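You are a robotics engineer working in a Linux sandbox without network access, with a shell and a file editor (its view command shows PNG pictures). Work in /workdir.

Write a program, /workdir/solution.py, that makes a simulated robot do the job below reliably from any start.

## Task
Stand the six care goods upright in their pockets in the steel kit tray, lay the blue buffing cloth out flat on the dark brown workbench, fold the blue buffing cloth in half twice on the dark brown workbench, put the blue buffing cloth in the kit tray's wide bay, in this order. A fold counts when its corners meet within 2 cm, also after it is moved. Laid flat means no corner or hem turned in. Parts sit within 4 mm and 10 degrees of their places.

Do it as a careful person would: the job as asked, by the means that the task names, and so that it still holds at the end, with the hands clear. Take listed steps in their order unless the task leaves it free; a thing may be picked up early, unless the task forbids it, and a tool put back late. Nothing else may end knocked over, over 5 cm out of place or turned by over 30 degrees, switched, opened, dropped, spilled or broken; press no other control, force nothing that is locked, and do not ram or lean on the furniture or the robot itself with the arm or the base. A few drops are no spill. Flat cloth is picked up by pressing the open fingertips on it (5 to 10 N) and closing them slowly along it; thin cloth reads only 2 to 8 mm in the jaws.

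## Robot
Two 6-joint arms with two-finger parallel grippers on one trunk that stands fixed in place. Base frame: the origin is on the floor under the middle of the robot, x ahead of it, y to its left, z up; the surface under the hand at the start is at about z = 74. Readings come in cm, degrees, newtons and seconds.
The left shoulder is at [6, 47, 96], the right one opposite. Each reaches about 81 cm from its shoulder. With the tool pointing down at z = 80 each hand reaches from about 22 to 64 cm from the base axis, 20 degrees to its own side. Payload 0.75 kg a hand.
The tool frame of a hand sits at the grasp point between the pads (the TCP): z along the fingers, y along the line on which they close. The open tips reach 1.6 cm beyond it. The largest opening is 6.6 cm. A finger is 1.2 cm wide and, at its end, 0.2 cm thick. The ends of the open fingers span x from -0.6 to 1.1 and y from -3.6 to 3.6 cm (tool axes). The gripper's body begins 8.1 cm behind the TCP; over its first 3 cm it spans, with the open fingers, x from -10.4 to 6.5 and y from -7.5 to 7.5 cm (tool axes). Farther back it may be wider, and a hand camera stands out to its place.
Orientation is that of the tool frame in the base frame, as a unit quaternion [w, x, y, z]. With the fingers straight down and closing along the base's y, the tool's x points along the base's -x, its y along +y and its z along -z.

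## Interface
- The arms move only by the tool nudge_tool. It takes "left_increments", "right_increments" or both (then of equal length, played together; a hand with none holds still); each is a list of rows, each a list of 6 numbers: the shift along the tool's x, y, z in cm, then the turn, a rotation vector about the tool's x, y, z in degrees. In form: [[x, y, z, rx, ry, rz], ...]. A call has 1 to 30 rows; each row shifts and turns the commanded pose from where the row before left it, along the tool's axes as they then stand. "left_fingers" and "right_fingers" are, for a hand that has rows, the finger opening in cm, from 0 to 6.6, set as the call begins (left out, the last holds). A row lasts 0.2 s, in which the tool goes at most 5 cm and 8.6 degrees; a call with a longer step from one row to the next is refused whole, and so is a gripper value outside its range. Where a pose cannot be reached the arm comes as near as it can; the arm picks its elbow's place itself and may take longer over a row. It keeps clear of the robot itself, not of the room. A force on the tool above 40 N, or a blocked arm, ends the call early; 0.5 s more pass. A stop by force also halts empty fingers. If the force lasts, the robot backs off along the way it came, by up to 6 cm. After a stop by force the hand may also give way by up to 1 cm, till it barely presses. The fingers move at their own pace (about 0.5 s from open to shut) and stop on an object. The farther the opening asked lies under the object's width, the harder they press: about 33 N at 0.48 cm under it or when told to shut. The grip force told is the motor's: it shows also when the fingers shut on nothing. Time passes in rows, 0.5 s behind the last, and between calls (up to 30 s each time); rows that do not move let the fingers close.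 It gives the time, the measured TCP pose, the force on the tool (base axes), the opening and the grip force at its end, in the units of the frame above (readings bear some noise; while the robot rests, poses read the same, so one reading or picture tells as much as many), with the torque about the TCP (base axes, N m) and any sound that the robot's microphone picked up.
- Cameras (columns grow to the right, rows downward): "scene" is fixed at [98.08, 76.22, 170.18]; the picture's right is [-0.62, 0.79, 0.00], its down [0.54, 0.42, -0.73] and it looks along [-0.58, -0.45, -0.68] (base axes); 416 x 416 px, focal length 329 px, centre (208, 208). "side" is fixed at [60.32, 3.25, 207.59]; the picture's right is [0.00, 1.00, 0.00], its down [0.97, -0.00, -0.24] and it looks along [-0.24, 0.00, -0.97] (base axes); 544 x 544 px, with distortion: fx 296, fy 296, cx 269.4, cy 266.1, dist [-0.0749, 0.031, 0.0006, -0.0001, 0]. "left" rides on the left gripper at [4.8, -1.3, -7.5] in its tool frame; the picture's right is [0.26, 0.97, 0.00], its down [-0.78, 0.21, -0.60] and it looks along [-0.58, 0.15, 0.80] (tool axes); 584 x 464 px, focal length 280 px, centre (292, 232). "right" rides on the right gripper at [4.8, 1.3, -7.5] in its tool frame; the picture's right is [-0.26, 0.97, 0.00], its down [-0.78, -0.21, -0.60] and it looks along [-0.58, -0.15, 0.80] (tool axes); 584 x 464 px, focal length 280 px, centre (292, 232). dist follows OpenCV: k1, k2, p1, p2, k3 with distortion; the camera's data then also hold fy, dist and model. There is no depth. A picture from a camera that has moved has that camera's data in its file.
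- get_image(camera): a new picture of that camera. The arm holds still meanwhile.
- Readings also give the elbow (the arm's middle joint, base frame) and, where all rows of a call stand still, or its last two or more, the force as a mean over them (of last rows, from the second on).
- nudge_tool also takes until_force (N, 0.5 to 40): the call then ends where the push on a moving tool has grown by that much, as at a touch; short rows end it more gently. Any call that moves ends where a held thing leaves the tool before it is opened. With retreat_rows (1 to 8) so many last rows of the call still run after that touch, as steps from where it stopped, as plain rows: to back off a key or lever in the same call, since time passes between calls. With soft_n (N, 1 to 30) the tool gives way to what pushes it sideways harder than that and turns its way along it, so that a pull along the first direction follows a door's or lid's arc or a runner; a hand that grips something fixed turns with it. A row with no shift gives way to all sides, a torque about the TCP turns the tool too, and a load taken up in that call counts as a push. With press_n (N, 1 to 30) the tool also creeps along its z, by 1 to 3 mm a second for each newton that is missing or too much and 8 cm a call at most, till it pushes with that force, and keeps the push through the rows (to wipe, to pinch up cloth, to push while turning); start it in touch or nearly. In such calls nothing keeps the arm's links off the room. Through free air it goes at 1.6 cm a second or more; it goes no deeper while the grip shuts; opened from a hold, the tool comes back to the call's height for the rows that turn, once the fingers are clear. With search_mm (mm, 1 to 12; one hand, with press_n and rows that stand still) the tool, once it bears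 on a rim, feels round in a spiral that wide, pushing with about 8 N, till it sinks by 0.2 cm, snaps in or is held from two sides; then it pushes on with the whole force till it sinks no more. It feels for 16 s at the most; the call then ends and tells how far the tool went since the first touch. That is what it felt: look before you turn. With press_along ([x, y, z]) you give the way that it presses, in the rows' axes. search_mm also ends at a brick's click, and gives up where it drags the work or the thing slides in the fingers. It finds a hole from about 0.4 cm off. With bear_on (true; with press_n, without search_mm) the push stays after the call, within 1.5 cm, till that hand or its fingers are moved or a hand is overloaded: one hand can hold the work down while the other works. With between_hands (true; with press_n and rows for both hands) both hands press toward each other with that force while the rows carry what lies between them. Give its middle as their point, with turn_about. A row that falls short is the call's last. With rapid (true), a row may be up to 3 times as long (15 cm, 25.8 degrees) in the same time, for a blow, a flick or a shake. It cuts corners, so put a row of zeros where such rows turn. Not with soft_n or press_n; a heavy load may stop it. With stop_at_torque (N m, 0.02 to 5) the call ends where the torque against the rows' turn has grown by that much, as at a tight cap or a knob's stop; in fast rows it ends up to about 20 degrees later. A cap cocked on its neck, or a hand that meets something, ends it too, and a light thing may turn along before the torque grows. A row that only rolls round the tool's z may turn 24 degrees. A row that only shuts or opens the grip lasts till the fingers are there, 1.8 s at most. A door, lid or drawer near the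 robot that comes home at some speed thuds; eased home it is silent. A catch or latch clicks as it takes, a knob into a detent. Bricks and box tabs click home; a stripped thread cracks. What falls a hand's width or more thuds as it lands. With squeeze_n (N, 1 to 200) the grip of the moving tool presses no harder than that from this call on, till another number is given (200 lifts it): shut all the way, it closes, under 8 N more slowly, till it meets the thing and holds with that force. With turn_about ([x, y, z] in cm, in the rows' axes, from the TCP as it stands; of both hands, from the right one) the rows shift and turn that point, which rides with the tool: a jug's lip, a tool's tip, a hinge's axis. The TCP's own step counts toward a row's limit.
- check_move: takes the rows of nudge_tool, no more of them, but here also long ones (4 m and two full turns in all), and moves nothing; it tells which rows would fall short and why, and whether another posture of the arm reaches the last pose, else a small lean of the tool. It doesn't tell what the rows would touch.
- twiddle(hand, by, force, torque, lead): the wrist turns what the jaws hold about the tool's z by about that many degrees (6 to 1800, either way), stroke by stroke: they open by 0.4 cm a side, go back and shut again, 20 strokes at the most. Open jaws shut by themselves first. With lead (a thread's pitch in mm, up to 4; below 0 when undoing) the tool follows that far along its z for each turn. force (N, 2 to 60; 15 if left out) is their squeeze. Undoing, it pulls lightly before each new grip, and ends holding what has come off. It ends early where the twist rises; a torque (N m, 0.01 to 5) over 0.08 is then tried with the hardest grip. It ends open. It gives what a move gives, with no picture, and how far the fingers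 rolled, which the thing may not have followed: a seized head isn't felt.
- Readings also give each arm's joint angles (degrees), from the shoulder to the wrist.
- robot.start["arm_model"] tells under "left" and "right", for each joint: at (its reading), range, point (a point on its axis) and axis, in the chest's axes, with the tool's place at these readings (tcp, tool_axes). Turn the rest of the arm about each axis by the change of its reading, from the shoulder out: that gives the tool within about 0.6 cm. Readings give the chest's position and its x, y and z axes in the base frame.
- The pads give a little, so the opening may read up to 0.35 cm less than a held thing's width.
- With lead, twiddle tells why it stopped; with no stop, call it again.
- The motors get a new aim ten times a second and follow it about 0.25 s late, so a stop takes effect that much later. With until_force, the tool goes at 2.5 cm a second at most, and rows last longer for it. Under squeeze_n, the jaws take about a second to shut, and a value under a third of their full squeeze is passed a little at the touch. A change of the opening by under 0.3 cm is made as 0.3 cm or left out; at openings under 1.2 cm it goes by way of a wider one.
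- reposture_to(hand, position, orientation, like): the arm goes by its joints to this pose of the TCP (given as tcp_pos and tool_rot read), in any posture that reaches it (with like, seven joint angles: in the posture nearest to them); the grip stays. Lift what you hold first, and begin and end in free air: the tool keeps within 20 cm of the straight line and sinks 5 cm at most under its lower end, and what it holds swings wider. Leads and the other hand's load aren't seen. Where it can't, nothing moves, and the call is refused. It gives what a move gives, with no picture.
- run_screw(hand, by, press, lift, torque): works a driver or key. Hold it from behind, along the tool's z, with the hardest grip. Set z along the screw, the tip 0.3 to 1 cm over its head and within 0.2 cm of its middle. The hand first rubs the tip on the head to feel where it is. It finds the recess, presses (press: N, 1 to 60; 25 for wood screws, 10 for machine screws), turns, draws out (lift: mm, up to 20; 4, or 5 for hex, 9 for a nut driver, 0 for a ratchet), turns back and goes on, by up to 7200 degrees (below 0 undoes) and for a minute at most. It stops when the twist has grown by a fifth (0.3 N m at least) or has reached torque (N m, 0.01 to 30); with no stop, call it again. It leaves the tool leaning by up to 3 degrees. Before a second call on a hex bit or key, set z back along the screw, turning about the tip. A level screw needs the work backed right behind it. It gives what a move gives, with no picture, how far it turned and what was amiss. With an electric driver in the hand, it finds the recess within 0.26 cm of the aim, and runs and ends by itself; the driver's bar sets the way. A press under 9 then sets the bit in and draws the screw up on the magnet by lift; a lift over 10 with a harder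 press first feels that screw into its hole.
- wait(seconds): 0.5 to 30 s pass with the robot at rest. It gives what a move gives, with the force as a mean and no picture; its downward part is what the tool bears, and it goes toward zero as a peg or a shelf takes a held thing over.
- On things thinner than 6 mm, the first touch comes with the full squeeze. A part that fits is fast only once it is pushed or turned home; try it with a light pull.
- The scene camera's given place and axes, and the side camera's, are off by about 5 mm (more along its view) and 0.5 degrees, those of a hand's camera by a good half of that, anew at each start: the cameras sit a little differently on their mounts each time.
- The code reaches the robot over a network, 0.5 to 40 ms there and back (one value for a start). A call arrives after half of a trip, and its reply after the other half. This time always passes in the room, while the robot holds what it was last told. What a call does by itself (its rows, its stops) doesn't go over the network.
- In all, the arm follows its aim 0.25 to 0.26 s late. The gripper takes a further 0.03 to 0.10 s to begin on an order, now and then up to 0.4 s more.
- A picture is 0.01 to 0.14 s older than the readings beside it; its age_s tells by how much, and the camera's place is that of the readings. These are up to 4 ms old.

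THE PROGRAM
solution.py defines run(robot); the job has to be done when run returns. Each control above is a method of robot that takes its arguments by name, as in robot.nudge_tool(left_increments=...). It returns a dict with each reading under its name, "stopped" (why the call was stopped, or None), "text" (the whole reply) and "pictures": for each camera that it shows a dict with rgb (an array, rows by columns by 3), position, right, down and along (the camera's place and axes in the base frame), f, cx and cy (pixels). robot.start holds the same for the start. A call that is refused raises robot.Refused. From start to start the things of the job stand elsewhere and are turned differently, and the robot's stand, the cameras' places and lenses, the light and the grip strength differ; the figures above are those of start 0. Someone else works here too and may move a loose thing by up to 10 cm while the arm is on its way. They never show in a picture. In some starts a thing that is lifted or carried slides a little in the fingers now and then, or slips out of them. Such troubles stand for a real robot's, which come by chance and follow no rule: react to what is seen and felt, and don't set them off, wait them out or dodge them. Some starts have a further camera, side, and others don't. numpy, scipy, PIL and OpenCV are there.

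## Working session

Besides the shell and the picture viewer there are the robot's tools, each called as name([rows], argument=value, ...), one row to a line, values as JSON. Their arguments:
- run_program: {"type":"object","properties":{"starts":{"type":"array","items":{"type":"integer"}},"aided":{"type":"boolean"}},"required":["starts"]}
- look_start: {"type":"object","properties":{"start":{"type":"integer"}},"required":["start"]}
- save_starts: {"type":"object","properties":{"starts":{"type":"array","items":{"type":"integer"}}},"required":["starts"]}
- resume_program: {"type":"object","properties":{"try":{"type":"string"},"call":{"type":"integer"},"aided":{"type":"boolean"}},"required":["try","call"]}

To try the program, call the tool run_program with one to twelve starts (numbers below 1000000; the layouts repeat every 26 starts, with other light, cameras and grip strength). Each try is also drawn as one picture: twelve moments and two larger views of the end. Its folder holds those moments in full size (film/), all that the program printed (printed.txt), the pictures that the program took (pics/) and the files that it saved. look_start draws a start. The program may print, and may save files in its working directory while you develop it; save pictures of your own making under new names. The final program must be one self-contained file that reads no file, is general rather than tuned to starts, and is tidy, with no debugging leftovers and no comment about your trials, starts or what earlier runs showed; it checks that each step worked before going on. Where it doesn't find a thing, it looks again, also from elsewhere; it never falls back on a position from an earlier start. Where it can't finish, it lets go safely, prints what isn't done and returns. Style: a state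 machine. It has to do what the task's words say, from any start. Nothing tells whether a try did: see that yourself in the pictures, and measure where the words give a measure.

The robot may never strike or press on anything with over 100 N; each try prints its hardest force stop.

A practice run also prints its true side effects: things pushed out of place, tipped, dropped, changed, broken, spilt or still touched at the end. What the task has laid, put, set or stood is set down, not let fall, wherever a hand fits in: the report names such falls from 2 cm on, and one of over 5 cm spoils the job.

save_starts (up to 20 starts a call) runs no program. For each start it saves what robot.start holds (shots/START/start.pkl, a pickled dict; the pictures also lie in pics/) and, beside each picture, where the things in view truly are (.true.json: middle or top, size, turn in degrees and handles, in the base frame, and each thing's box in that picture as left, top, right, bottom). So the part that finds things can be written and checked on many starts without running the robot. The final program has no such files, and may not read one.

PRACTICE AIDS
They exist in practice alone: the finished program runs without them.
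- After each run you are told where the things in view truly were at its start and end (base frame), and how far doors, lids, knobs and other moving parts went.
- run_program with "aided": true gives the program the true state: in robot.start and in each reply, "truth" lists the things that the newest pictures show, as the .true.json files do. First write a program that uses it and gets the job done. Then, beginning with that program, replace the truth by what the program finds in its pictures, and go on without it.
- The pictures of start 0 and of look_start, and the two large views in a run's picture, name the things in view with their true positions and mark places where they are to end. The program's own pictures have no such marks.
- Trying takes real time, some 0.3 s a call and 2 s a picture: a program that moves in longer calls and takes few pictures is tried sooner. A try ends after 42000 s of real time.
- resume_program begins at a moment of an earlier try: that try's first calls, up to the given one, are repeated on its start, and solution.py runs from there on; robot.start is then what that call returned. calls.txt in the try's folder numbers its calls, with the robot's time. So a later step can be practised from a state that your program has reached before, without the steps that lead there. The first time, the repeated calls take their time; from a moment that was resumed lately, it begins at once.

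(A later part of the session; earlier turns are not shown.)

```bash
cd /workdir && cat src/k_cloth.py
```

```text
CLOTH_STEPS = ["lay the cloth out flat", "fold it in half", "fold it in half again", "put it in the wide bay"]


class ClothJob(Machine):
    """Goes through the cloth's steps, looking at it after each. `done` counts those that hold; a spoilt one sets it back."""

    def __init__(self, job):
        super().__init__()
        self.job, self.body, self.world = job, job.body, job.world
        self.left, self.right = self.arms = job.body.arms
        self.hands = Hands(job.body, job.calibration)
        self.lookouts, self.sheet, self.done, self.holds, self.last_held = [], None, 0, [None], None
        self.expected = CLOTH_POINTS[::8, ::8][self.world.to_cloth[::8, ::8] < 2]
        self.open_side = self.open_end = np.zeros(3)
        self.missed = False

    # looking

    def find_lookouts(self):
        """Joints at which either hand looks down on the bench from high above, each with the view that it would have."""
        for arm in self.arms:
            for x, y, yaw, lean in itertools.product(range(26, 60, 8), range(-25, 66, 10), (0, -90), (0, 18)):
                q = arm.joints_for(Pose((x, y * arm.sign, 106), pointing_down(yaw * arm.sign, lean)), np.zeros(6))
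                if q is not None:
                    self.lookouts.append((arm, q, self.hands.outlook(arm, q)))

    def survey(self, wanted):
        """Look from above until the wanted points and the cloth's whole outline are charted. Returns the views."""
        sheet, views = Sheet(self.world), []
        for _ in range(12):
            groups = [wanted] if sheet.outline is None else [wanted, sheet.outline[::8], sheet.unseen()[::4]]
            points = np.vstack(groups)
            lacking = lambda shown: over(1, shown / 0.013)
            before = lacking(on_chart(sheet.sharpness, points))
            gains = [over(before, lacking(sharpness(view, points))).sum() * (1 - norm(arm.tool.p - view.pose.p) / 200)
                     for arm, _, view in self.lookouts]
            if max(gains) < (0.5 if len(sheet.unseen()) else 2 + 0.02 * len(wanted)):
                break
            arm, q, _ = self.lookouts[int(np.argmax(gains))]
            self.body.park(self.body.other(arm))
            self.body.rise(arm)
            self.body.travel(arm, q, fingers=OPEN)
            views.append(self.body.look(arm))
            sheet.add(views[-1])
        self.sheet = sheet
        return views

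    def chart_bench(self):
        """Find the cloth, and where the bench has room for it."""
        if not self.lookouts:
            self.find_lookouts()
        self.job.locate_tray()
        wanted = box_points(np.arange(20, 74, 2.5), np.arange(-58, max(self.world.tray.p[1], 20) + 15 * self.attempts["search"], 2.5), (BENCH,))
        views = self.survey(wanted)
        if self.sheet.outline is None:
            if not self.attempt("search", 3):
                return None
            return self.chart_bench
        self.world.chart_rim(views)
        self.world.chart_room(views, self.sheet.mask > 0)
        return self.decide

    def inspect(self):
        self.survey(self.expected)
        return self.chart_bench if self.sheet.outline is None else self.decide

    def close_up(self, view, height):
        """The cloth as a single view shows it."""
        sheet = Sheet(self.world, [view], height)
        if sheet.outline is None:
            raise Trouble("the cloth does not lie where it was seen")
        return sheet

    def lies_as(self, size, limits, corner=None):
        """Whether the cloth fills a rectangle of that size, within limits on how it strays."""
        strays = self.sheet.strays(size, corner or self.sheet.corner)
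        P('  shape', self.sheet.rectangle()[1], np.round(strays, 2))
        return (strays < limits).all()

    def decide(self):
        """Go on from the last step whose result the bench shows."""
        self.expected = CLOTH_POINTS[::8, ::8][self.sheet.depth[::8, ::8] > -1]
        CLOTH('decide')
        SHOW(self)
        if self.done == 2 and self.lies_as(vec(WIDTH / 2, LENGTH), (1.5, 1.5, 2.8)) and self.creased_evenly():
            return self.fold_again
        if self.done == 3 and self.lies_as(vec(WIDTH / 2, LENGTH / 2), (1.8, 2.0, 2.5)):
            return self.stow
        self.done = 0
        if self.lies_as(vec(WIDTH, LENGTH), (1.4, 2.8, 1.3), self.sheet.hems_meet):
            return self.groom
        return self.pull if self.open_end.any() else self.lay_again()

    def creased_evenly(self):
        """Whether the strip's crease lies on the cloth's middle line at both ends, so that its layers are equally wide."""
        frame = self.sheet.rectangle()[0]
        far = np.sign(frame.R[:, 0] @ self.open_side)
        return all([self.sheet.creased_on_line(self.sheet.corner(-far, left)[0], far * frame.R[:, 0], -left * frame.R[:, 1]) for left in (-1, 1)])

    def expect(self, lay, depth, length):
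        self.expected = lay.frame.apply(box_points(*[np.arange(-size / 2, size / 2, 2.0) for size in (depth, length)], (0,)))

    def make_room(self, state):
        """The hands cannot go on where the cloth lies: begin again with `state`, and shun that place."""
        P('TROUBLE cramped', self.sheet.rectangle()[0].p)
        self.world.cramped.append(self.sheet.rectangle()[0].p)
        self.done = 0
        return state

    # laying it flat

    def take(self, carry, marks, sight):
        """Pinch the cloth with each hand in turn, after it has sighted it round a mark. Returns the carry as it is held."""
        pinches = {}
        order = sorted(zip(carry.pinches, marks), key=lambda pair: norm(pair[0].arm.tool.p - pair[0].point))
        self.body.park(self.body.other(order[0][0].arm))
        for pinch, mark in order:
            inward = (carry.middle if carry.behind is None else carry.behind) - pinch.point
            pinches[pinch.arm] = self.hands.pinch(pinch.shifted(sight(self.sheet, pinch, mark)), inward)
        return Carry([pinches[arm] for arm in carry.arms], carry.behind)

    def spread(self):
        """Take the cloth by a long hem if one shows, else by its far ends, and lay it out.

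        The same hold would leave the same flaws, so it changes from round to round."""
        if not self.attempt("spread", 120):
            return None
        world, sheet = self.world, self.sheet
        share, last = sheet.area / (LENGTH * WIDTH), self.holds[-1]
        doubtful = 6.5 if share > 0.62 else {"ends": 6.5, "hem": 3}.get(last, 5) if share > 0.36 else 0
        doubtful *= self.holds[-5:] != ["hem"] * 5
        hems = [entry for entry in long_hems(sheet, None if last in ("corner", "ends") else self.last_held)
                if entry[0] < doubtful + 4 * (share > 0.85)][:3]
        P('SPREAD area %.2f' % share, [(round(d, 1), a[:2].round(), b[:2].round()) for d, a, b in hems[:3]])
        drawn_out = last == "corner" or last != "ends" and norm(np.subtract(*far_ends(sheet))) > 42
        if not hems and not drawn_out:
            return self.pull
        plans = (plan_spreading(world, self.arms, sheet, ends, True, turned) for turned in (False, True) for _, *ends in hems)
        plan = next(filter(None, plans), None)
        hold = "ends" if plan is None else "over" if plan.turned else "again" if share > 0.88 else "hem"
        if hems and plan is None:
            self.make_room(None)
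        plan = plan or plan_spreading(world, self.arms, sheet, far_ends(sheet), False)
        return self.make_room(self.pull) if plan is None else self.lay_out(plan, hold)

    def turn_over(self):
        """Lay the cloth with its other face up. What curls downward tucks under at each landing; turned up, it opens."""
        if not self.attempt("spread", 120):
            return None
        plans = (plan_spreading(self.world, self.arms, self.sheet, ends, True, True) for doubt, *ends in long_hems(self.sheet, None)[:3] if doubt < 9)
        plan = next(filter(None, plans), None)
        return self.spread if plan is None else self.lay_out(plan, "over")

    def lay_out(self, plan, hold):
        """Take the cloth in both hands, stretch it and lay it down trailing."""
        hands, lay = self.hands, plan.lay
        P(' plan', plan.ends[0][:2], plan.ends[1][:2], [(p.point[:2], round(p.yaw), p.lean) for p in plan.carry.pinches], 'lay', lay.frame.p[:2], round(heading(lay.frame.R[:, 0])), lay.way, 'hang', lay.hang, 'cost %.1f' % lay.cost, hold)
        carry = self.take(plan.carry, plan.ends, hands.sight)
        self.open_side = np.zeros(3)
        self.expect(lay, lay.hang + 2, plan.most + 3)
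        hands.carry(carry, lay.lifting(carry, plan.least))
        span = hands.stretch(carry, 1.2 if plan.most - plan.least < 10 else 2.2, plan.most)
        self.holds.append(hold)
        self.last_held = lay.frame.apply((lay.end, 0, 0))
        *lowering, landing = lay.lowering(carry, span)
        if hold == "over":
            hands.carry(carry, lowering + [landing + vec(0, 0, 0.8, 0, 0)], 2.0)
        else:
            hands.carry(carry, lowering, 2.0)
            hands.iron(lay.ironing(carry, span))
        hands.let_go(carry, 4.5)
        return self.inspect

    def pull(self):
        """Take the cloth by a corner, to draw it out."""
        if not self.attempt("pull", 50):
            return None
        sheet = self.sheet
        middle = sheet.outline.mean(0)
        places = sorted(sheet.true_corners(), key=lambda place: (middle - place) @ (self.open_side + self.open_end))
        self.open_side = self.open_end = np.zeros(3)
        found = Drawing(self.world, self.arms).hold_for(sheet, places + far_ends(sheet) + [middle])
        if found is None:
            raise Trouble("neither hand reaches the cloth")
        place, carry = found
        P('PULL', place[:2], carry.arms[0].side, round(carry.pinches[0].yaw))
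        return self.draw_out(self.take(carry, [place], self.hands.sight))

    def draw_out(self, carry):
        """Lay the cloth that hangs from one hand out long on the open bench."""
        hands, lay = self.hands, Drawing(self.world, self.arms).lay_for(carry)
        if lay is None:
            raise Trouble("there is no room to draw the cloth out")
        self.expect(lay, 48, 24)
        hands.carry(carry, high_lifting(carry, lay))
        self.holds.append("corner")
        hands.carry(carry, lay.lowering(carry, 0)[:-1], 2.0)
        hands.iron(lay.ironing(carry, 0))
        hands.let_go(carry, 4.5)
        return self.inspect

    def groom(self):
        """Look closely at each corner, to see that none is turned in."""
        frame = self.sheet.rectangle()[0]
        for arm, far in itertools.product(sorted(self.arms, key=lambda arm: norm(arm.tool.p - frame.p)), (1, -1)):
            corner, ways = self.sheet.hems_meet(far, arm.sign)[0], -(frame.R[:, :2] * (far, arm.sign)).T
            view, shift = self.hands.glance(self.sheet, arm, corner, ways[0], -ways[1])
            corner, missing = self.close_up(view, 0.15).turned_in(corner + shift, ways)
            P('  corner', arm.side, far, 'missing %.2f' % missing); LOG[-1].update(tag='set', at=corner + 3 * unit(ways.sum(0)), note='%.1f' % missing)
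            if missing > 1.38:
                return self.lay_again()
        CLOTH('groomed')
        self.done, self.holds = 1, [None]
        return self.fold_once

    def lay_again(self):
        """A flaw that outlasts several layings is tucked under, and opens only with the cloth turned over."""
        return self.turn_over if self.holds[-3:] == ["again"] * 3 and self.sheet.area > 0.88 * LENGTH * WIDTH else self.spread

    # folding it and putting it away

    def fold_once(self):
        """Lift the cloth by the middles of its short hems, so that its halves hang together, and lay it down as a strip.

        The half that ends beneath also makes the crease's loop, so it gets a little more of the width."""
        if not self.attempt("first fold", 25):
            return None
        plan = plan_first_fold(self.world, self.arms, self.sheet)
        if plan is None:
            return self.make_room(self.spread)
        middles, carry, lay = plan
        P('FOLD1', [(p.point[:2], round(p.yaw), p.lean) for p in carry.pinches], 'lay', lay.frame.p[:2], round(heading(lay.frame.R[:, 0])), lay.way, 'cost %.1f' % lay.cost)
        carry = self.take(carry, middles, functools.partial(self.hands.sight_line, aside=-0.45 * lay.way))
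        self.expect(lay, WIDTH / 2 + 3, LENGTH + 3)
        self.hands.carry(carry, lay.lifting(carry, carry.station[4]))
        span = self.hands.stretch(carry, 1.2, carry.station[4] + 2.5)
        self.hands.carry(carry, lay.lowering(carry, span), 2.0)
        self.hands.let_go(carry, 3.0)
        self.done = 2
        self.last_held = lay.frame.apply((lay.end, 0, 0))
        self.open_side = -lay.way * lay.frame.R[:, 0]
        return self.inspect

    def fold_again(self):
        """Take the strip's right end by its faces and turn it over onto the left end."""
        if not self.attempt("second fold", 40):
            return None
        body, sheet, arm = self.body, self.sheet, self.right
        frame = sheet.rectangle()[0]
        far = np.sign(frame.R[:, 0] @ self.open_side)
        side, corners = far * frame.R[:, 0], [sheet.corner(far, left)[0] for left in (-1, 1)]
        grip = plan_second_fold(self.world, arm, corners, side)
        if grip is None:
            return self.make_room(self.spread)
        P('FOLD2', corners[0][:2], corners[1][:2], grip.facing, grip.askew, grip.stroke.lean)
        target = corners[1], -grip.inward, side
        view, shift = self.hands.glance(sheet, arm, *target)
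        LOG[-1]['tag'] = 'before'
        layers = Sheet(self.world, [view], 0.35).layer_corners(*target)
        grip = self.hands.take_by_faces(sheet, grip, 0.12)
        self.done, self.open_end = 0, grip.inward
        self.hands.lay_down(arm, *folding_over(grip, corners[1] + shift))
        self.expected = self.expected[(self.expected - frame.p) @ grip.inward > -2]
        layers += Sheet(self.world, [self.hands.look_from(arm, view.q)], 0.6).layer_corners(*target)
        LOG[-1]['tag'] = 'after'
        P('FOLD2 gap %.1f' % spatial.distance.pdist(layers).max(), 'over %.1f' % ((layers[3] - layers[1]) @ grip.inward))
        CLOTH('free', grip)
        if spatial.distance.pdist(layers).max() < V.get('gap2', 9):
            self.done = 3
        return self.inspect

    def open_corner(self):
        """The folded cloth's open corner, the direction from its open end inward, and that toward its open side."""
        frame = self.sheet.rectangle()[0]
        far, left = np.sign(frame.R[:, 0] @ self.open_side), np.sign(frame.R[:, 1] @ self.open_end)
        return self.sheet.corner(far, left)[0], -left * frame.R[:, 1], far * frame.R[:, 0]

    def stow(self):
        """Take the folded cloth by its faces near its open corner and lay it in the bay."""
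        if not self.attempt("stow", 60):
            return None
        body, hands, arm = self.body, self.hands, self.left
        self.job.locate_tray()
        found = plan_stowing_cloth(self.world, self.arms, *self.open_corner(), (5.9, 5.5, 5.1)[self.attempts["stow"] % 3])
        if found is None or self.attempts["stow"] % 4 == 0 and self.missed:
            self.missed = False
            return self.drag
        grip, plan = found
        P('STOW', grip.corner[:2], grip.facing, grip.askew, grip.stroker.side, grip.stroke.lean, 'chi', np.cross(grip.side, grip.inward)[2])
        self.missed = True
        grip = hands.take_by_faces(self.sheet, grip, 0.335)
        self.missed, self.done = False, 0
        body.move(arm, plan.carrying, 2.5, free=False)
        body.wait(1.0)
        P('  opening', arm.opening)
        CLOTH('hang')
        hands.lay_down(arm, plan.laying, plan.leaving)
        CLOTH('down')
        self.open_side, self.open_end = (about_z(plan.spin) @ way for way in (self.open_side, self.open_end))
        return self.check_bay

    def drag(self):
        """Slide the folded cloth over the bench to where the hands have room to take it."""
        pinches = plan_dragging(self.world, self.arms, *self.open_corner())
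        if pinches is None:
            return self.make_room(self.pull)
        first, last = pinches[0], pinches[-1]
        P('DRAG', first.arm.side, first.point[:2], last.point[:2], round(last.yaw - first.yaw))
        self.body.park(self.body.other(first.arm))
        self.hands.set_down_on(first, OPEN)
        self.hands.stroke(pinches, 4)
        spin = about_z(last.yaw - first.yaw)
        self.open_side, self.open_end = spin @ self.open_side, spin @ self.open_end
        self.expected = last.point + (self.expected - first.point) @ spin.T
        return self.inspect

    def check_bay(self):
        """The job is done if the cloth lies within the bay with its corners together."""
        self.job.locate_tray()
        tray = self.world.tray
        points = tray.apply(box_points(BAY + np.linspace(-10, 10, 7), np.linspace(-12, 12, 7), (FLOOR,)))
        self.expected = points
        self.sheet = Sheet(self.world, [self.hands.look_from(self.left, self.hands.overlook(self.left, points, 87))], 1.2)
        LOG[-1]['tag'] = 'bay'
        CLOTH('FINAL')
        if self.sheet.outline is None:
            return self.inspect
        beyond = np.abs(tray.local(self.sheet.outline)[:, :2] - (BAY, 0)) - (BAY - STRIP_EDGE, TRAY_HALF[1])
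        layers = self.sheet.layer_corners(*self.open_corner())
        P('BAY beyond', beyond.max(0), 'gap %.1f' % norm(np.subtract(*layers)))
        EXTRA(self, self.open_corner()[0] + UP)
        if beyond.max() < 0.8 and self.lies_as(vec(WIDTH / 2, LENGTH / 2), (2.0, 2.0, 2.5)) and norm(np.subtract(*layers)) < 1.8 and not OPT.get('again'):
            self.done = 4
            return None
        return self.inspect

    # when a step fails

    def recover(self, state):
        if self.attempt("trouble", 60):
            return self.back_off
        return None if state == self.hands.put_back else self.hands.put_back

    def back_off(self):
        """Lay down what the hands still hold, and look again."""
        body, hands = self.body, self.hands
        holders = [arm for arm in self.arms if hands.holding(arm)]
        pinch = hands.pinches.pop(holders[0], None) if len(holders) == 1 else None
        if pinch and pinch.arm.tool.p[2] > BENCH + 12:
            free = body.other(pinch.arm)
            with contextlib.suppress(Slip):
                body.set_fingers([free], OPEN)
            body.park(free)
            carry = Carry([pinch], pinch.point - vec(0, 20 * pinch.arm.sign, 0))
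            carry.station[2] = BENCH + 38
            return self.draw_out(carry)
        hands.put_back()
        return self.inspect

    def undone(self):
        return CLOTH_STEPS[self.done:]


def run(robot):
    goods = Job(robot)
    goods.run(goods.wake)
    cloth_undone = CLOTH_STEPS
    if goods.calibrated(goods.right):
        cloth = ClothJob(goods)
        cloth.run(cloth.chart_bench)
        cloth_undone = cloth.undone()
        goods.run(goods.survey)
    goods.run(goods.withdraw)
    undone = goods.undone() + cloth_undone
    print("Not done: %s." % "; ".join(undone) if undone else "The job is done.")
```

```bash
cd /workdir && cat src/j_job.py && cat src/dev3.py
```

```text
# ---------------------------------------------------------------- the job

# x, y, z, heading of the camera, lean
SURVEY_POSES = ((42, 20, 106, -25, 20), (40, 50, 106, 10, 20), (40, 8, 108, -90, 10), (34, 8, 108, -150, -15))
MORE_SURVEY_POSES = ((50, 35, 104, 0, 10), (36, 50, 106, -90, 0), (40, 20, 106, 90, 0), (36, 30, 106, 180, -10))
RIGHT_POSES = ((40, -12, 104, 45, 0), (36, -25, 102, -40, -10), (40, -14, 102, 140, 0), (44, -4, 100, 30, 30),
               (34, -18, 106, -110, 0))


class Machine:
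    """A state machine. Each state is a method that returns the next one; after trouble, `recover` names it."""

    def __init__(self):
        self.attempts = collections.Counter()

    def run(self, state):
        while state:
            try:
                state = state()
            except Exception as trouble:
                print("Trouble in step '%s': %s" % (state.__name__, trouble))
                state = self.recover(state)

    def attempt(self, what, limit):
        """Count a try at something; false once it has been tried too often."""
        self.attempts[what] += 1
        return self.attempts[what] <= limit


class Job(Machine):
    """Gets to know the bench and the arms, and stands the goods in their pockets."""

    def __init__(self, robot):
        super().__init__()
        self.body = Body(robot)
        self.left, self.right = self.body.arms
        self.calibration = self.world = self.grain = self.blank = None
        self.transfer = self.held = None

    def visit(self, arm, poses):
        """Look from those of the poses, all high above the bench, that are in reach."""
        views = []
        for x, y, z, yaw, lean in poses:
            q = arm.joints_for(Pose([x, y, z], pointing_down(yaw, lean)), np.zeros(6))
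            if q is not None:
                self.body.travel(arm, q, fingers=OPEN)
                views.append(self.body.look(arm))
        return views

    # getting to know the bench and the arms

    def wake(self):
        for arm in self.body.arms:
            self.body.synchronise(arm)
        return self.find_tray

    @staticmethod
    def calibrated(arm):
        return arm.mount is not arm.given_mount

    def guess_tray(self):
        """The tray's rough place by the fixed cameras, or by the left hand's if they do not show it well."""
        for arm in self.body.arms:
            self.body.park(arm)
        guesses = [search_tray(self.body.picture(camera)) for camera in self.body.fixed_cameras]
        if max(score for score, _ in guesses) < 0.3 or not self.attempt("tray by the fixed cameras", 2):
            self.attempts["tray by the fixed cameras"] = 0
            guesses = [search_tray(view) for view in self.visit(self.left, MORE_SURVEY_POSES)]
        return max(guesses, key=lambda guess: guess[0])[1]

    def find_tray(self):
        for arm in self.body.arms:
            arm.errors[:] = 0
        self.calibration = Calibration(self.body.arms, self.guess_tray())
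        return self.calibrate_left

    def calibrate_left(self):
        """Learn the left arm's faults from how it sees the tray from several sides."""
        arm, calibration = self.left, self.calibration
        self.blank = self.body.look(arm)
        views, options, good = [self.blank], calibration.viewpoints(arm, self.blank), 0
        while good < 5:
            if not options or len(views) > good + 3:
                raise Trouble("the tray is not where it was seen")
            q, _ = options.pop(int(np.argmax([calibration.gain(arm, *option) for option in options])))
            self.body.travel(arm, q, fingers=OPEN)
            views.append(self.body.look(arm))
            align_view(views[-1], calibration.tray)
            share, information = fit_view(views[-1], calibration.tray)
            good += share > 0.7 and calibration.add(arm, views[-1], information)
        arm.mount = fit_mount(arm, views)
        self.world = World(calibration.tray)
        return self.survey

    def calibrate_right(self):
        """Learn the right arm's faults from the bench's mottle, as the left hand's camera charted it."""
        arm = self.right
        self.body.park(self.left)
        views, good = self.visit(arm, RIGHT_POSES), 0
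        for view in views:
            view.pose = arm.camera_at(view.q)[0]
            matches, information = fit_to_bench(view, self.grain)
            good += matches >= 12 and self.calibration.add(arm, view, information, of_tray=False)
        if good < 3:
            raise Trouble("the right hand's camera does not know the bench again")
        arm.mount = fit_mount(arm, views)
        self.body.park(arm)
        return self.choose

    def locate_tray(self):
        """Look at the whole tray with the empty left hand, and find it anew if it has been moved. Returns the view."""
        arm, world = self.left, self.world
        self.body.park(self.right)
        for tries in range(4):
            places = list(itertools.islice(arm.viewpoints(world.tray.apply([STRIP / 2, 0, FOAM]), (28, 33, 38), 87), 8))
            if not places:
                break
            self.body.travel(arm, places[tries * 3 % len(places)], fingers=OPEN)
            view = self.body.look(arm)
            world.tray_touched()
            if world.track_tray(view):
                return view
            world.move_tray(search_tray(view, world.tray.p[:2] - 34, world.tray.p[:2] + 34)[1])
            world.tray_touched(3)
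            if world.track_tray(view):
                return view
            world.move_tray(self.guess_tray())
        raise Trouble("the tray is not found")

    # the goods

    def seated(self, view, pocket):
        """How well a view shows a good standing in its pocket, from 0 to 1."""
        thing = self.world.in_pocket(pocket)
        miss = thing.pose.twist_to(thing.fit(view, np.eye(3), (0.2, 0.2, 0.4, 2, 2, 2), 0.5).pose)
        P('  seated', pocket, '%.2f %.2f' % (thing.score, thing.sharpness), miss)
        return thing.score * (norm(miss[:2]) < 0.7 and miss[2] < 0.6 and norm(miss[3:5]) < 9)

    def occupant(self, views, pocket):
        """The good that the views show at a pocket: seated in it, or loose and caught on its edge; or None."""
        world, thing = self.world, self.world.in_pocket(pocket, True)
        views = [world.unblocked(view, thing) for view in views]
        views = [view for view in views if view.shows(view.project(thing.points[thing.points[:, 2] > FOAM])).mean() > 0.5][:3]
        scores = [self.seated(view, pocket) for view in views]
        if views and min(scores) < 0.8:
            for view in views:
                tilted = caught(thing, view)
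                rivals = [tilted.at(tilted.pose).fit(other, np.eye(3), (0.2, 0.2, 0.4, 2, 2, 2), 0.5).score for other in views]
                P('  caught', np.round(rivals, 2), thing.pose.twist_to(tilted.pose))
                if tilted.pose.R[2, 2] < 0.985 and np.mean(rivals) > max(np.mean(scores) + 0.1, 0.6):
                    return Thing(thing.kind, tilted.pose)
        least = 0.3 if any(other.pocket == pocket and other.checked for other in world.things) else 0.62
        return thing if max(scores, default=0) > least else None

    def identify(self, views):
        """Work out from the views which goods stand in their pockets and where the others are."""
        world = self.world
        world.things = list(filter(None, [self.occupant(views, pocket) for pocket in range(len(POCKETS))]))
        for name, kind in KINDS.items():
            placed = [thing for thing in world.things if thing.kind is kind]
            lacking, loose = sum(pocket[0] == name for pocket in POCKETS) - len(placed), []
            for upright in (True, False):
                if sum(thing.score > 0.8 for thing in loose) < lacking:
                    for level, view in itertools.product((BENCH, FLOOR, FOAM), views):
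                        loose += spot(view, kind, lambda p: world.on_bench(p) and world.level_at(p) == level, level, upright)
                    loose = distinct([thing for thing in loose if thing.score > 0.6
                                      and all(norm(thing.middle - other.middle) > 3 for other in placed)], views)
            world.things += loose[:lacking]

    def survey(self):
        """Find the tray and all the goods, in their pockets or not."""
        views = [self.locate_tray()] + self.visit(self.left, SURVEY_POSES)
        if self.grain is None:
            grains = [bench_grain(view) for view in views]
            self.grain = sum(grain for grain, _ in grains) / np.maximum(sum(bare for _, bare in grains), 1)
        self.identify(views)
        if len(self.world.things) < len(POCKETS):
            views += self.visit(self.left, MORE_SURVEY_POSES)
            self.identify(views)
        self.world.chart(views)
        for t in self.world.things: P(t.kind.name, t.pocket, round(t.score, 2), t.middle, round(heading(t.pose.R[:, 0])), t.upright)
        return self.choose if self.calibrated(self.right) else self.calibrate_right

    def choose(self):
        loose = [thing for thing in self.world.things if thing.pocket is None and self.attempts[thing.kind.name] < 14]
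        self.transfer = plan_next(self.world, self.body.arms, loose)
        if self.transfer is None:
            done = sum(thing.pocket is not None for thing in self.world.things) == len(POCKETS)
            return None if done or not self.attempt("look for more goods", 2) else self.survey
        self.attempts[self.transfer.thing.kind.name] += 1
        t = self.transfer; P('PLAN', t.thing.kind.name, t.arm.side, 'lean', t.lean, 'askew', t.askew, 'width', t.width, 'pocket', t.pocket, t.thing.middle, '->', t.target.p, 'cost %.1f' % t.cost)
        return self.approach

    def approach(self):
        """Bring the open hand near the thing and look at it closely."""
        transfer, body = self.transfer, self.body
        arm, thing = transfer.arm, transfer.thing
        body.park(body.other(arm))
        body.rise(arm)
        body.travel(arm, transfer.viewpoint(self.blank), 85, transfer.wide)
        view, before = body.look(arm), thing.pose
        others = spot(view, thing.kind, lambda p: norm(p - thing.middle) < 4, thing.points[:, 2].min(), thing.upright)
        thing.refit(view)
        P('  close look %.2f' % thing.score, before.twist_to(thing.pose), [round(o.score, 2) for o in others])
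        if others and others[0].score > max(thing.score + 0.03, 0.7):
            thing.pose = others[0].pose
            return self.choose
        if thing.score < 0.55:
            raise Trouble("the %s is not where it was seen" % thing.kind.name)
        if any(arm.joints_for(tool, transfer.joints) is None for tool in transfer.way_in()):
            return self.choose
        return self.grip

    def grip(self):
        """Lower the fingers round the thing, shut them and lift it a little."""
        transfer, body = self.transfer, self.body
        arm, thing = transfer.arm, transfer.thing
        high, standoff, tool = transfer.way_in()
        body.travel(arm, arm.joints_for(high, transfer.joints), 85)
        body.move(arm, [standoff], 2.0)
        body.settle([arm], 0.4)
        view = body.look(arm)
        P('  standoff %.2f %.2f' % (view.shows(view.project(thing.points)).mean(), thing.agreement(view)))
        if view.shows(view.project(thing.points)).mean() > 0.5 and thing.agreement(view) < 0.35:
            raise Trouble("the %s is not under the hand" % thing.kind.name)
        body.move(arm, [tool], 1.0)
        before = thing.pose
        thing.fit(body.look(arm), np.eye(3), (1, 1, 0.2, 0.3, 0.3, 5 * bool(thing.kind.symmetry) + 0.1), 0.6)
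        P('  at grasp %.2f %.2f' % (thing.score, thing.sharpness), before.twist_to(thing.pose), 'tool miss', arm.tool.twist_to(thing.pose @ transfer.approach))
        if thing.score < 0.45:
            raise Trouble("the %s is not between the fingers" % thing.kind.name)
        tool = thing.pose @ transfer.approach
        if norm(arm.tool.p - tool.p) > 0.3 and arm.joints_for(tool) is not None:
            body.move(arm, [tool], 0.6, free=False)
            body.settle([arm], 0.3)
        body.fingers([arm], 0.0, squeeze_n=thing.kind.squeeze)
        P('  gripped', arm.opening, arm.grip, arm.tool.twist_to(tool))
        if not transfer.width - 0.6 < arm.opening < transfer.width + 0.5 + abs(transfer.askew) / 20:
            raise Trouble("the fingers did not close on the %s" % thing.kind.name)
        if transfer.askew:
            thing.pose = resting(thing.kind, about_z(transfer.askew) @ thing.pose.R, thing.middle[:2]).pose
            return self.release
        self.held = transfer.grasp.inverse()
        body.move(arm, [arm.tool_at(arm.goal).shifted(3.0 * UP)], 1.0, free=False)
        self.look_at_held()
        return self.carry

    def holds(self):
        return self.held is not None and self.transfer.arm.opening > self.transfer.width - 0.7

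    def look_at_held(self, pocket=None):
        """Measure how the thing sits in the fingers, also with its foot in a pocket; returns the view."""
        arm, kind = self.transfer.arm, self.transfer.thing.kind
        if not self.holds():
            raise Trouble("the %s has left the fingers" % kind.name)
        view, tool = self.body.look(arm), arm.tool
        thing = Thing(kind, None, pocket).at(tool @ self.held).refit_held(view, tool)
        before = self.held
        if thing.score > 0.45:
            self.held = tool.inverse() @ thing.pose
        LOG[-1]['held'] = (kind.name, thing.pose.p, thing.pose.R)
        P('  held %.2f %.2f' % (thing.score, thing.sharpness), before.twist_to(self.held), arm.opening)
        view.hide(thing.points, 5)
        return view

    def carry(self):
        transfer = self.transfer
        arm = transfer.arm
        end = (transfer.target @ self.held.inverse()).shifted((3.6 if transfer.pocket is not None else 2.0) * UP)
        joints = arm.line(transfer.path(self.world, arm.tool_at(arm.goal), end, self.held), 2.2)
        if joints is None:
            high = arm.joints_for(end.shifted(6 * UP), np.zeros(6))
            if high is None:
                raise Trouble("the %s hand cannot carry the %s there" % (arm.side, transfer.thing.kind.name))
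            self.body.rise(arm, 90)
            self.body.travel(arm, high, 90)
            self.body.move(arm, [end], 2.0)
        else:
            self.body.follow({arm: joints})
        return self.set_down if transfer.pocket is None else self.seat

    def set_down(self):
        """Stand the held thing on the bench."""
        transfer, body = self.transfer, self.body
        arm, kind = transfer.arm, transfer.thing.kind
        self.look_at_held()
        tool = transfer.target @ self.held.inverse()
        if self.world.gaps(tool.apply(gripper_cloud(transfer.width)), transfer.thing).min() < -0.5:
            raise Trouble("the %s has swung round in the fingers" % kind.name)
        body.move(arm, [tool.shifted(1.0 * UP)], 1.2)
        body.settle([arm], 0.3)
< truncated lines 294-304 >
...place = transfer.arm, world.tray.inverse() @ transfer.target
        tool_for = lambda pose: seat @ pose.shifted(aside) @ self.held.inverse()
        straight = lambda height: tool_for(Pose(height * UP, np.eye(3)))
        height = lambda: seat.local((arm.tool @ self.held).p)[2]
        lean = lambda: flat((seat.inverse() @ arm.tool @ self.held).R[:, 2])
        seat, aside = transfer.target, np.zeros(3)
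        for tries in range(5):
            world.tray_touched(1.0 if tries else 0.5)
            sighting = world.track_tray(self.look_at_held())
            for rise in (7, 12):
                if (not sighting or sighting[1] > 0.12) and arm.joints_for(straight(rise)) is not None:
                    body.move(arm, [straight(rise)], 2.0)
                    sighting = world.track_tray(self.look_at_held()) or sighting
            if not sighting:
                raise Trouble("the tray is not where it was seen")
            seat, transfer.target = sighting[0] @ place, world.tray @ place
            entries = transfer.entries(world, self.held)
            if not entries:
                break
            above, *inward = entries[tries // 2 % len(entries)]
            body.move(arm, [tool_for(above.shifted(0.8 * UP))], 1.6)
            body.move(arm, [tool_for(above)], 0.5)
            sighting = world.track_tray(self.look_at_held()) or sighting
            seat = sighting[0] @ place
            P('  ABOVE', len(entries), turn_of(above.R), (seat.inverse() @ arm.tool @ self.held).twist_to(above), 'doubt %.2f' % sighting[1])
            body.move(arm, [tool_for(inward[0])], 0.3, free=False)
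            P('  DIP', (seat.inverse() @ arm.tool @ self.held).twist_to(inward[0]), arm.force)
            body.move(arm, [tool_for(pose) for pose in inward[1:]], 0.35, free=False)
            self.look_at_held(transfer.pocket)
            P('  UPRIGHT', (seat.inverse() @ arm.tool @ self.held).twist_to(inward[-1]), arm.force)
            if height() < 1.55 and norm(lean()) < 0.17:
                lowest = max(0.05, FOAM + 0.1 - straight(0).apply(finger_points(1, 0))[:, 2].min())
                body.move(arm, [straight(0.7), straight(min(lowest, 0.7))], 0.4, free=False)
                P('  HOME %.2f' % lowest, (seat.inverse() @ arm.tool @ self.held).p, arm.force)
                self.look_at_held(transfer.pocket)
                if height() < lowest + 0.7 and norm(lean()) < 0.17:
                    transfer.thing.pose, transfer.thing.pocket = transfer.target, transfer.pocket
                    return self.release
            if norm(lean()) > 0.12:
                aside = np.clip(aside + 0.22 * unit(lean()), -0.4, 0.4)
            body.move(arm, [arm.tool_at(arm.goal).shifted(2.4 * UP)], 0.6, free=False)
        raise Trouble("the %s does not go into its pocket" % transfer.thing.kind.name)

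    def release(self):
        """Let go and back off; what was put in a pocket is checked."""
        transfer, body = self.transfer, self.body
        arm = transfer.arm
        body.fingers([arm], transfer.wide if transfer.pocket is None else transfer.loose)
        self.held = None
        body.move(arm, [transfer.standoff(arm.tool_at(arm.goal))], 1.2, free=False)
        body.rise(arm)
        if transfer.pocket is not None:
            body.fingers([arm], OPEN)
            close = body.look(arm)
            views = (close, self.locate_tray())
            P('  TRUE', [(t['centre'], t['yaw'], t['tilt']) for t in true(transfer.thing.kind.name)], self.world.tray.p)
            found = self.occupant(views, transfer.pocket)
            if found is None:
                raise Trouble("the %s does not sit in its pocket" % transfer.thing.kind.name)
            self.world.things[self.world.things.index(transfer.thing)] = found
        return self.choose

    def put_aside(self):
        """Stand the held thing somewhere on the bench, or else lay it there, to be taken anew."""
        transfer = copy.copy(self.transfer)
        arm = transfer.arm
        foot = (arm.tool @ self.held).apply(transfer.thing.kind.points)[:, 2].min()
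        self.body.move(arm, [arm.tool_at(arm.goal).shifted(max(RIM + 0.4 - foot, 0) * UP)], 0.8, free=False)
        self.look_at_held()
        transfer.thing.pose, transfer.joints = arm.tool @ self.held, arm.goal
        transfer.grasp = transfer.approach = self.held.inverse()
        R = transfer.thing.pose.R
        for posture in (np.eye(3), turn(np.degrees(np.arcsin(R[2, 2])) * unit(np.cross(UP, R[:, 2]))) @ R):
            plan = plan_standing(self.world, [transfer], posture, self.left.shoulder[:2])
            if plan:
                self.transfer = plan
                return self.carry
        return self.let_down

    def let_down(self):
        """Lower the held thing onto whatever is under it."""
        transfer, held, self.held = self.transfer, self.held, None
        tool = transfer.arm.tool_at(transfer.arm.goal)
        points = tool.apply(np.vstack([gripper_cloud(transfer.width), held.apply(transfer.thing.kind.points)]))
        depth = next(depth for depth in itertools.count(0, 0.3) if self.world.gaps(points - depth * UP, transfer.thing).min() < 0.3)
        self.body.move(transfer.arm, [tool.shifted(-depth * UP)], 1.0, free=False)
        return self.back_off

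    # when a step fails

    def recover(self, state):
        going_on = self.attempt("trouble", 30)
        if self.holds():
            return self.put_aside if going_on and state != self.put_aside else self.let_down
        return self.back_off if going_on else None

    def let_go(self):
        """Open the hand that worked last, and lift both hands clear."""
        self.held = None
        for arm in self.body.arms:
            if arm.tool.p[2] < 90 and self.transfer and arm is self.transfer.arm:
                self.body.fingers([arm], max(arm.opening, self.transfer.loose))
            self.body.rise(arm)

    def back_off(self):
        self.let_go()
        return self.survey if self.world else self.find_tray

    def withdraw(self):
        self.let_go()
        for arm in self.body.arms:
            self.body.park(arm)

    def undone(self):
        filled = [thing.pocket for thing in self.world.things] if self.world else []
        return ["stand the %s in its pocket" % pocket[0] for number, pocket in enumerate(POCKETS) if number not in filled]


import pickle, time
LOG=[]; OUT=open('out.txt','w'); T0=time.time(); WHY=collections.Counter()
np.set_printoptions(linewidth=200,suppress=True,precision=2,legacy='1.25')
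class Spy:
    def __init__(s,r): s.r=r; s.start=r.start; s.Refused=r.Refused; s.clock=r.start.get('clock',0); s.truth=r.start.get('truth'); s.n=0; s.last=r.start; s.aided='truth' in r.start; SPY.append(s)
    def __getattr__(s,name):
        def call(**k):
            try: r=getattr(s.r,name)(**k)
            except s.Refused as e: P('REFUSED',name,str(e)[:200]); s.n+=1; raise
            s.n+=1; s.clock=r.get('clock',s.clock); s.truth=r.get('truth',s.truth); s.aided|='truth' in r
            if 'clock' in r: s.last=r
            extra={k:v for k,v in r.items() if k not in ('text','pictures','truth','stopped','clock','chest position','chest axes') and not k.startswith(('left_','right_')) and 'joints allow' not in k and 'stops so far' not in k}
            if extra and name!='get_image': P('EXTRA',name,str(extra)[:400])
            if r.get('stopped'): P('STOPPED',name,r['stopped'])
            return r
        return call
V={}; SPY=[]; JOBS=[]; GAUGE=[np.zeros(3)]
def P(*a): print('[%d %.0fs]'%(SPY[0].n,SPY[0].clock),*a,file=OUT,flush=True)
def true(name): return [t for t in (SPY[0].truth or []) if name in t['name']]
def CLOTH(tag,grip=None):
    if not SPY[0].aided: return
    cams=JOBS[0].body.fixed_cameras
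    if grip is not None: JOBS[0].body.look(grip.arm); LOG[-1]['tag']=tag; cams=[None]+cams
    if tag=='decide': cams=[None]+cams
    TRUTH.clear()
    for cam in cams:
        if cam: SPY[0].get_image(camera=cam)
        if true('blue'): break
    else: return P('TRUE',tag,'not seen')
    t=true('blue')[0]; tr=true('steel kit tray')
    if tr: GAUGE[0]=flat(JOBS[0].world.tray.p-tr[0]['centre'])
    c=np.array(t['own_corners'])+GAUGE[0]; d=np.sort(spatial.distance.pdist(c)); h=np.sort(spatial.distance.pdist(c[:,:2]))
    TRUTH[:]=[d,t]
    if tag in('down','FINAL','hang'):
        l=JOBS[0].world.tray.local(c); P('TRUE',tag,'x',(l[:,0]-BAY).round(1),'y',l[:,1].round(1),'z',(c[:,2]-FLOOR).round(1),'top',t['top_z'],'max %.1f'%d[-1])
    elif grip is None: P('TRUE',tag,'open',t['lies_open'],'top',t['top_z'],(c-BENCH*UP).round(1).tolist(),'gaps',d.round(1),'level %.1f'%h[-1])
    else: P('TRUE',tag,'in',((c-grip.hem)@grip.inward).round(1),'side',((c-grip.hem)@grip.side).round(1),'z',(c[:,2]-BENCH).round(1),'top',t['top_z'],'max %.1f'%d[-1])
VIEWS=[]; TRUTH=[]; OPT=eval('dict(%s)'%open('/workdir/opts.txt').read())
def EXTRA(job,point,tag='bay',ds=(26,30,34),clear=87):
    a=job.left; qs=list(itertools.islice(a.viewpoints(point,ds,clear),24)); got=qs[:1]
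    while qs and len(got)<3: got.append(max(qs,key=lambda q:min(norm(a.camera_at(q)[0].p-a.camera_at(g)[0].p) for g in got)))
    for q in got: job.body.travel(a,q,fingers=OPEN); job.body.look(a); LOG[-1]['tag']=tag
_decide=ClothJob.decide
def decide(s):
    r=_decide(s); P('VERDICT',r.__name__)
    if OPT.get('spots') and s.done>1:
        f,size=s.sheet.rectangle()
        if s.done==2:
            for a in s.arms:
                q=next(a.viewpoints(f.apply((0,a.sign*13,0.5)),(24,28,32),81),None); s.body.park(s.body.other(a))
                if q is not None: s.body.travel(a,q,fingers=OPEN); s.body.look(a); LOG[-1]['tag']='strip'
        else: s.body.park(s.right); EXTRA(s,f.p+UP,'quarter',(22,26,30),82)
    if TRUTH and OPT.get('gate'):
        d,t=TRUTH
        if r.__name__=='fold_again' and d[1]>2.3: P('GATE strip'); s.done=0; r=s.spread
        if r.__name__=='stow' and d[-1]>3.2: P('GATE quarter'); s.done=0; r=s.pull
    return None if OPT.get('once') and r.__name__ in('spread','pull') and s.attempts['first fold'] else r
ClothJob.decide=decide
_add=Sheet.add
def add(s,v):
    if not s.sharpness.any(): VIEWS.clear()
    VIEWS.append(v); _add(s,v)
Sheet.add=add
def SHOW(job):
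    sheet=job.sheet; im=np.zeros(BENCH_CHART.shape+(3,),np.uint8); best=np.zeros(BENCH_CHART.shape)
    for v in VIEWS:
        s=sharpness(v,CLOTH_POINTS); b=s>best; im[b]=sample(v.rgb,v.project(CLOTH_POINTS))[b]; best[b]=s[b]
    im=(255*(im/255.)**0.7).astype(np.uint8)
    for t in sheet.tips(): cv2.circle(im,tuple(np.round(BENCH_CHART.cells(t.place)).astype(int).tolist()),4,(255,0,0),1)
    im=cv2.getRectSubPix(im,(260,300),tuple(map(float,BENCH_CHART.cells(sheet.outline.mean(0))))).transpose(1,0,2)[::-1,::-1]
    cv2.imwrite('sheet_%04d.jpg'%SPY[0].n,np.ascontiguousarray(im[:,:,::-1])); P('  views',len(VIEWS))
_look=Body.look
def look(self,arm):
    v=_look(self,arm); v.n=SPY[0].n
    LOG.append(dict(n=SPY[0].n,side=arm.side,q=arm.q.copy(),pose=(v.pose.p,v.pose.R),mount=(arm.mount.p,arm.mount.R),opening=arm.opening,truth=SPY[0].truth,errors=arm.errors.copy(),tint=v.bench_tint))
    return v
Body.look=look
def dump(**k): pickle.dump(dict(log=LOG,start={a:b for a,b in SPY[0].start.items() if a!='pictures'},**k),open('log.pkl','wb'))
def bare_view(v):
    for k in ('smooth','shade','tint','tint_bounds','rgb'): v.__dict__.pop(k,None)
    v.likenesses={}; return v
class Saver(pickle.Pickler):
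    def persistent_id(s,o):
        if isinstance(o,type) and globals().get(o.__name__) is o and o.__module__==Pose.__module__: return ('cls',o.__name__)
        if isinstance(o,Spy): return ('robot',)
        if isinstance(o,Kind): return ('kind',o.name)
        if isinstance(o,np.ndarray) and o.shape[:2]==(464,584) and o.dtype==np.float32: return ('none',)
class Loader(pickle.Unpickler):
    def persistent_load(s,p): return None if p[0]=='none' else globals()[p[1]] if p[0]=='cls' else SPY[0] if p[0]=='robot' else KINDS[p[1]]
def mark(r): return [r['clock']]+list(r['left_tcp_pos'])+list(r['right_tcp_pos'])
def keep(job,state):
    import gzip
    with gzip.open('ck_%d.pkz'%SPY[0].n,'wb',1) as f:
        pickle.dump(dict(n=SPY[0].n,mark=mark(SPY[0].last),state=state),f); Saver(f).dump(job)
    P('KEPT',state)
def opener(f):
    import gzip
    return gzip.open(f,'rb') if f.endswith('z') else open(f,'rb')
def revive():
    import glob
    m=np.array(mark(SPY[0].start)); best=[]
    for f in glob.glob('/workdir/runs/*/ck_*.pk?'):
        h=pickle.load(opener(f)); d=np.abs(np.array(h['mark'])-m); best.append((d[0]*0.05+d[1:].sum(),f))
    d,f=min(best,key=lambda b:(round(b[0],2),[-ord(c) for c in b[1]]))
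    with opener(f) as fh: h=pickle.load(fh); job=Loader(fh).load()
    (job.world.__dict__).setdefault('cramped',[]); job.__dict__.setdefault('holds',[]); hasattr(job,'hands') and (job.hands.__dict__.setdefault('calibration',job.job.calibration), job.hands.__dict__.setdefault('blanks',{}), job.hands.__dict__.setdefault('pinches',{}), job.__dict__.setdefault('missed',False), job.__dict__.setdefault('swept',{}), job.sheet and job.sheet.__dict__.setdefault('height',0.2)); SPY[0].n=h['n']; P('REVIVED',f,'%.2f'%d,h['state']); job.body.note(SPY[0].start)
    if d>1.0:
        for arm in job.body.arms: job.body.synchronise(arm)
    return job,h['state']
KEEP={'chart_bench','fold_once','fold_again','stow','spread','groom','pull'}
def drive(job,state):
    while state:
        if state.__name__ in KEEP: keep(job,state.__name__)
        if state.__name__ in('spread','pull','turn_over') and time.time()-T0>OPT.get('real',1e9): return P('TIME')
        if state.__name__=='choose' and (not OPT.get('goods',1) or OPT.get('goods')=='auto' and job.world.tray.p[1]>39): return
        if state.__name__ in OPT.get('stop',()): return
        WHY.clear(); t=time.time()
        try: state=state()
        except Exception as trouble:
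            import traceback; P('TROUBLE',state.__name__,trouble if isinstance(trouble,Trouble) else 'Error '+traceback.format_exc()); state=job.recover(state)
        if WHY: P('  why',dict(WHY))
Machine.run=drive
def variant():
    L=open('/workdir/variants.txt').read().strip().split('\n'); open('/workdir/variants.txt','w').write('\n'.join(L[1:]+L[:1])); P('VARIANT',L[0]); return eval('dict(%s)'%L[0])
def main(robot):
    if robot.start['clock']<1:
        job=Job(robot); JOBS.append(job); job.run(job.wake); state='finish'
    else:
        job,state=revive(); JOBS.append(job); V.update(variant())
        for k in V:
            if k.isupper() and len(k)>1: setattr(FaceGrip,k,V[k])
    if isinstance(job,Job):
        job=ClothJob(job); state='chart_bench'
    job.run(getattr(job,V.get('state',state))); g=job.job; g.run(g.survey); g.run(g.withdraw); P('END',job.done,g.undone(),dict(job.attempts))
def run(robot):
    robot=Spy(robot)
    try: main(robot)
    except Exception:
        import traceback; P(traceback.format_exc()); print('EXC')
    P('real',time.time()-T0)
    dump()
```

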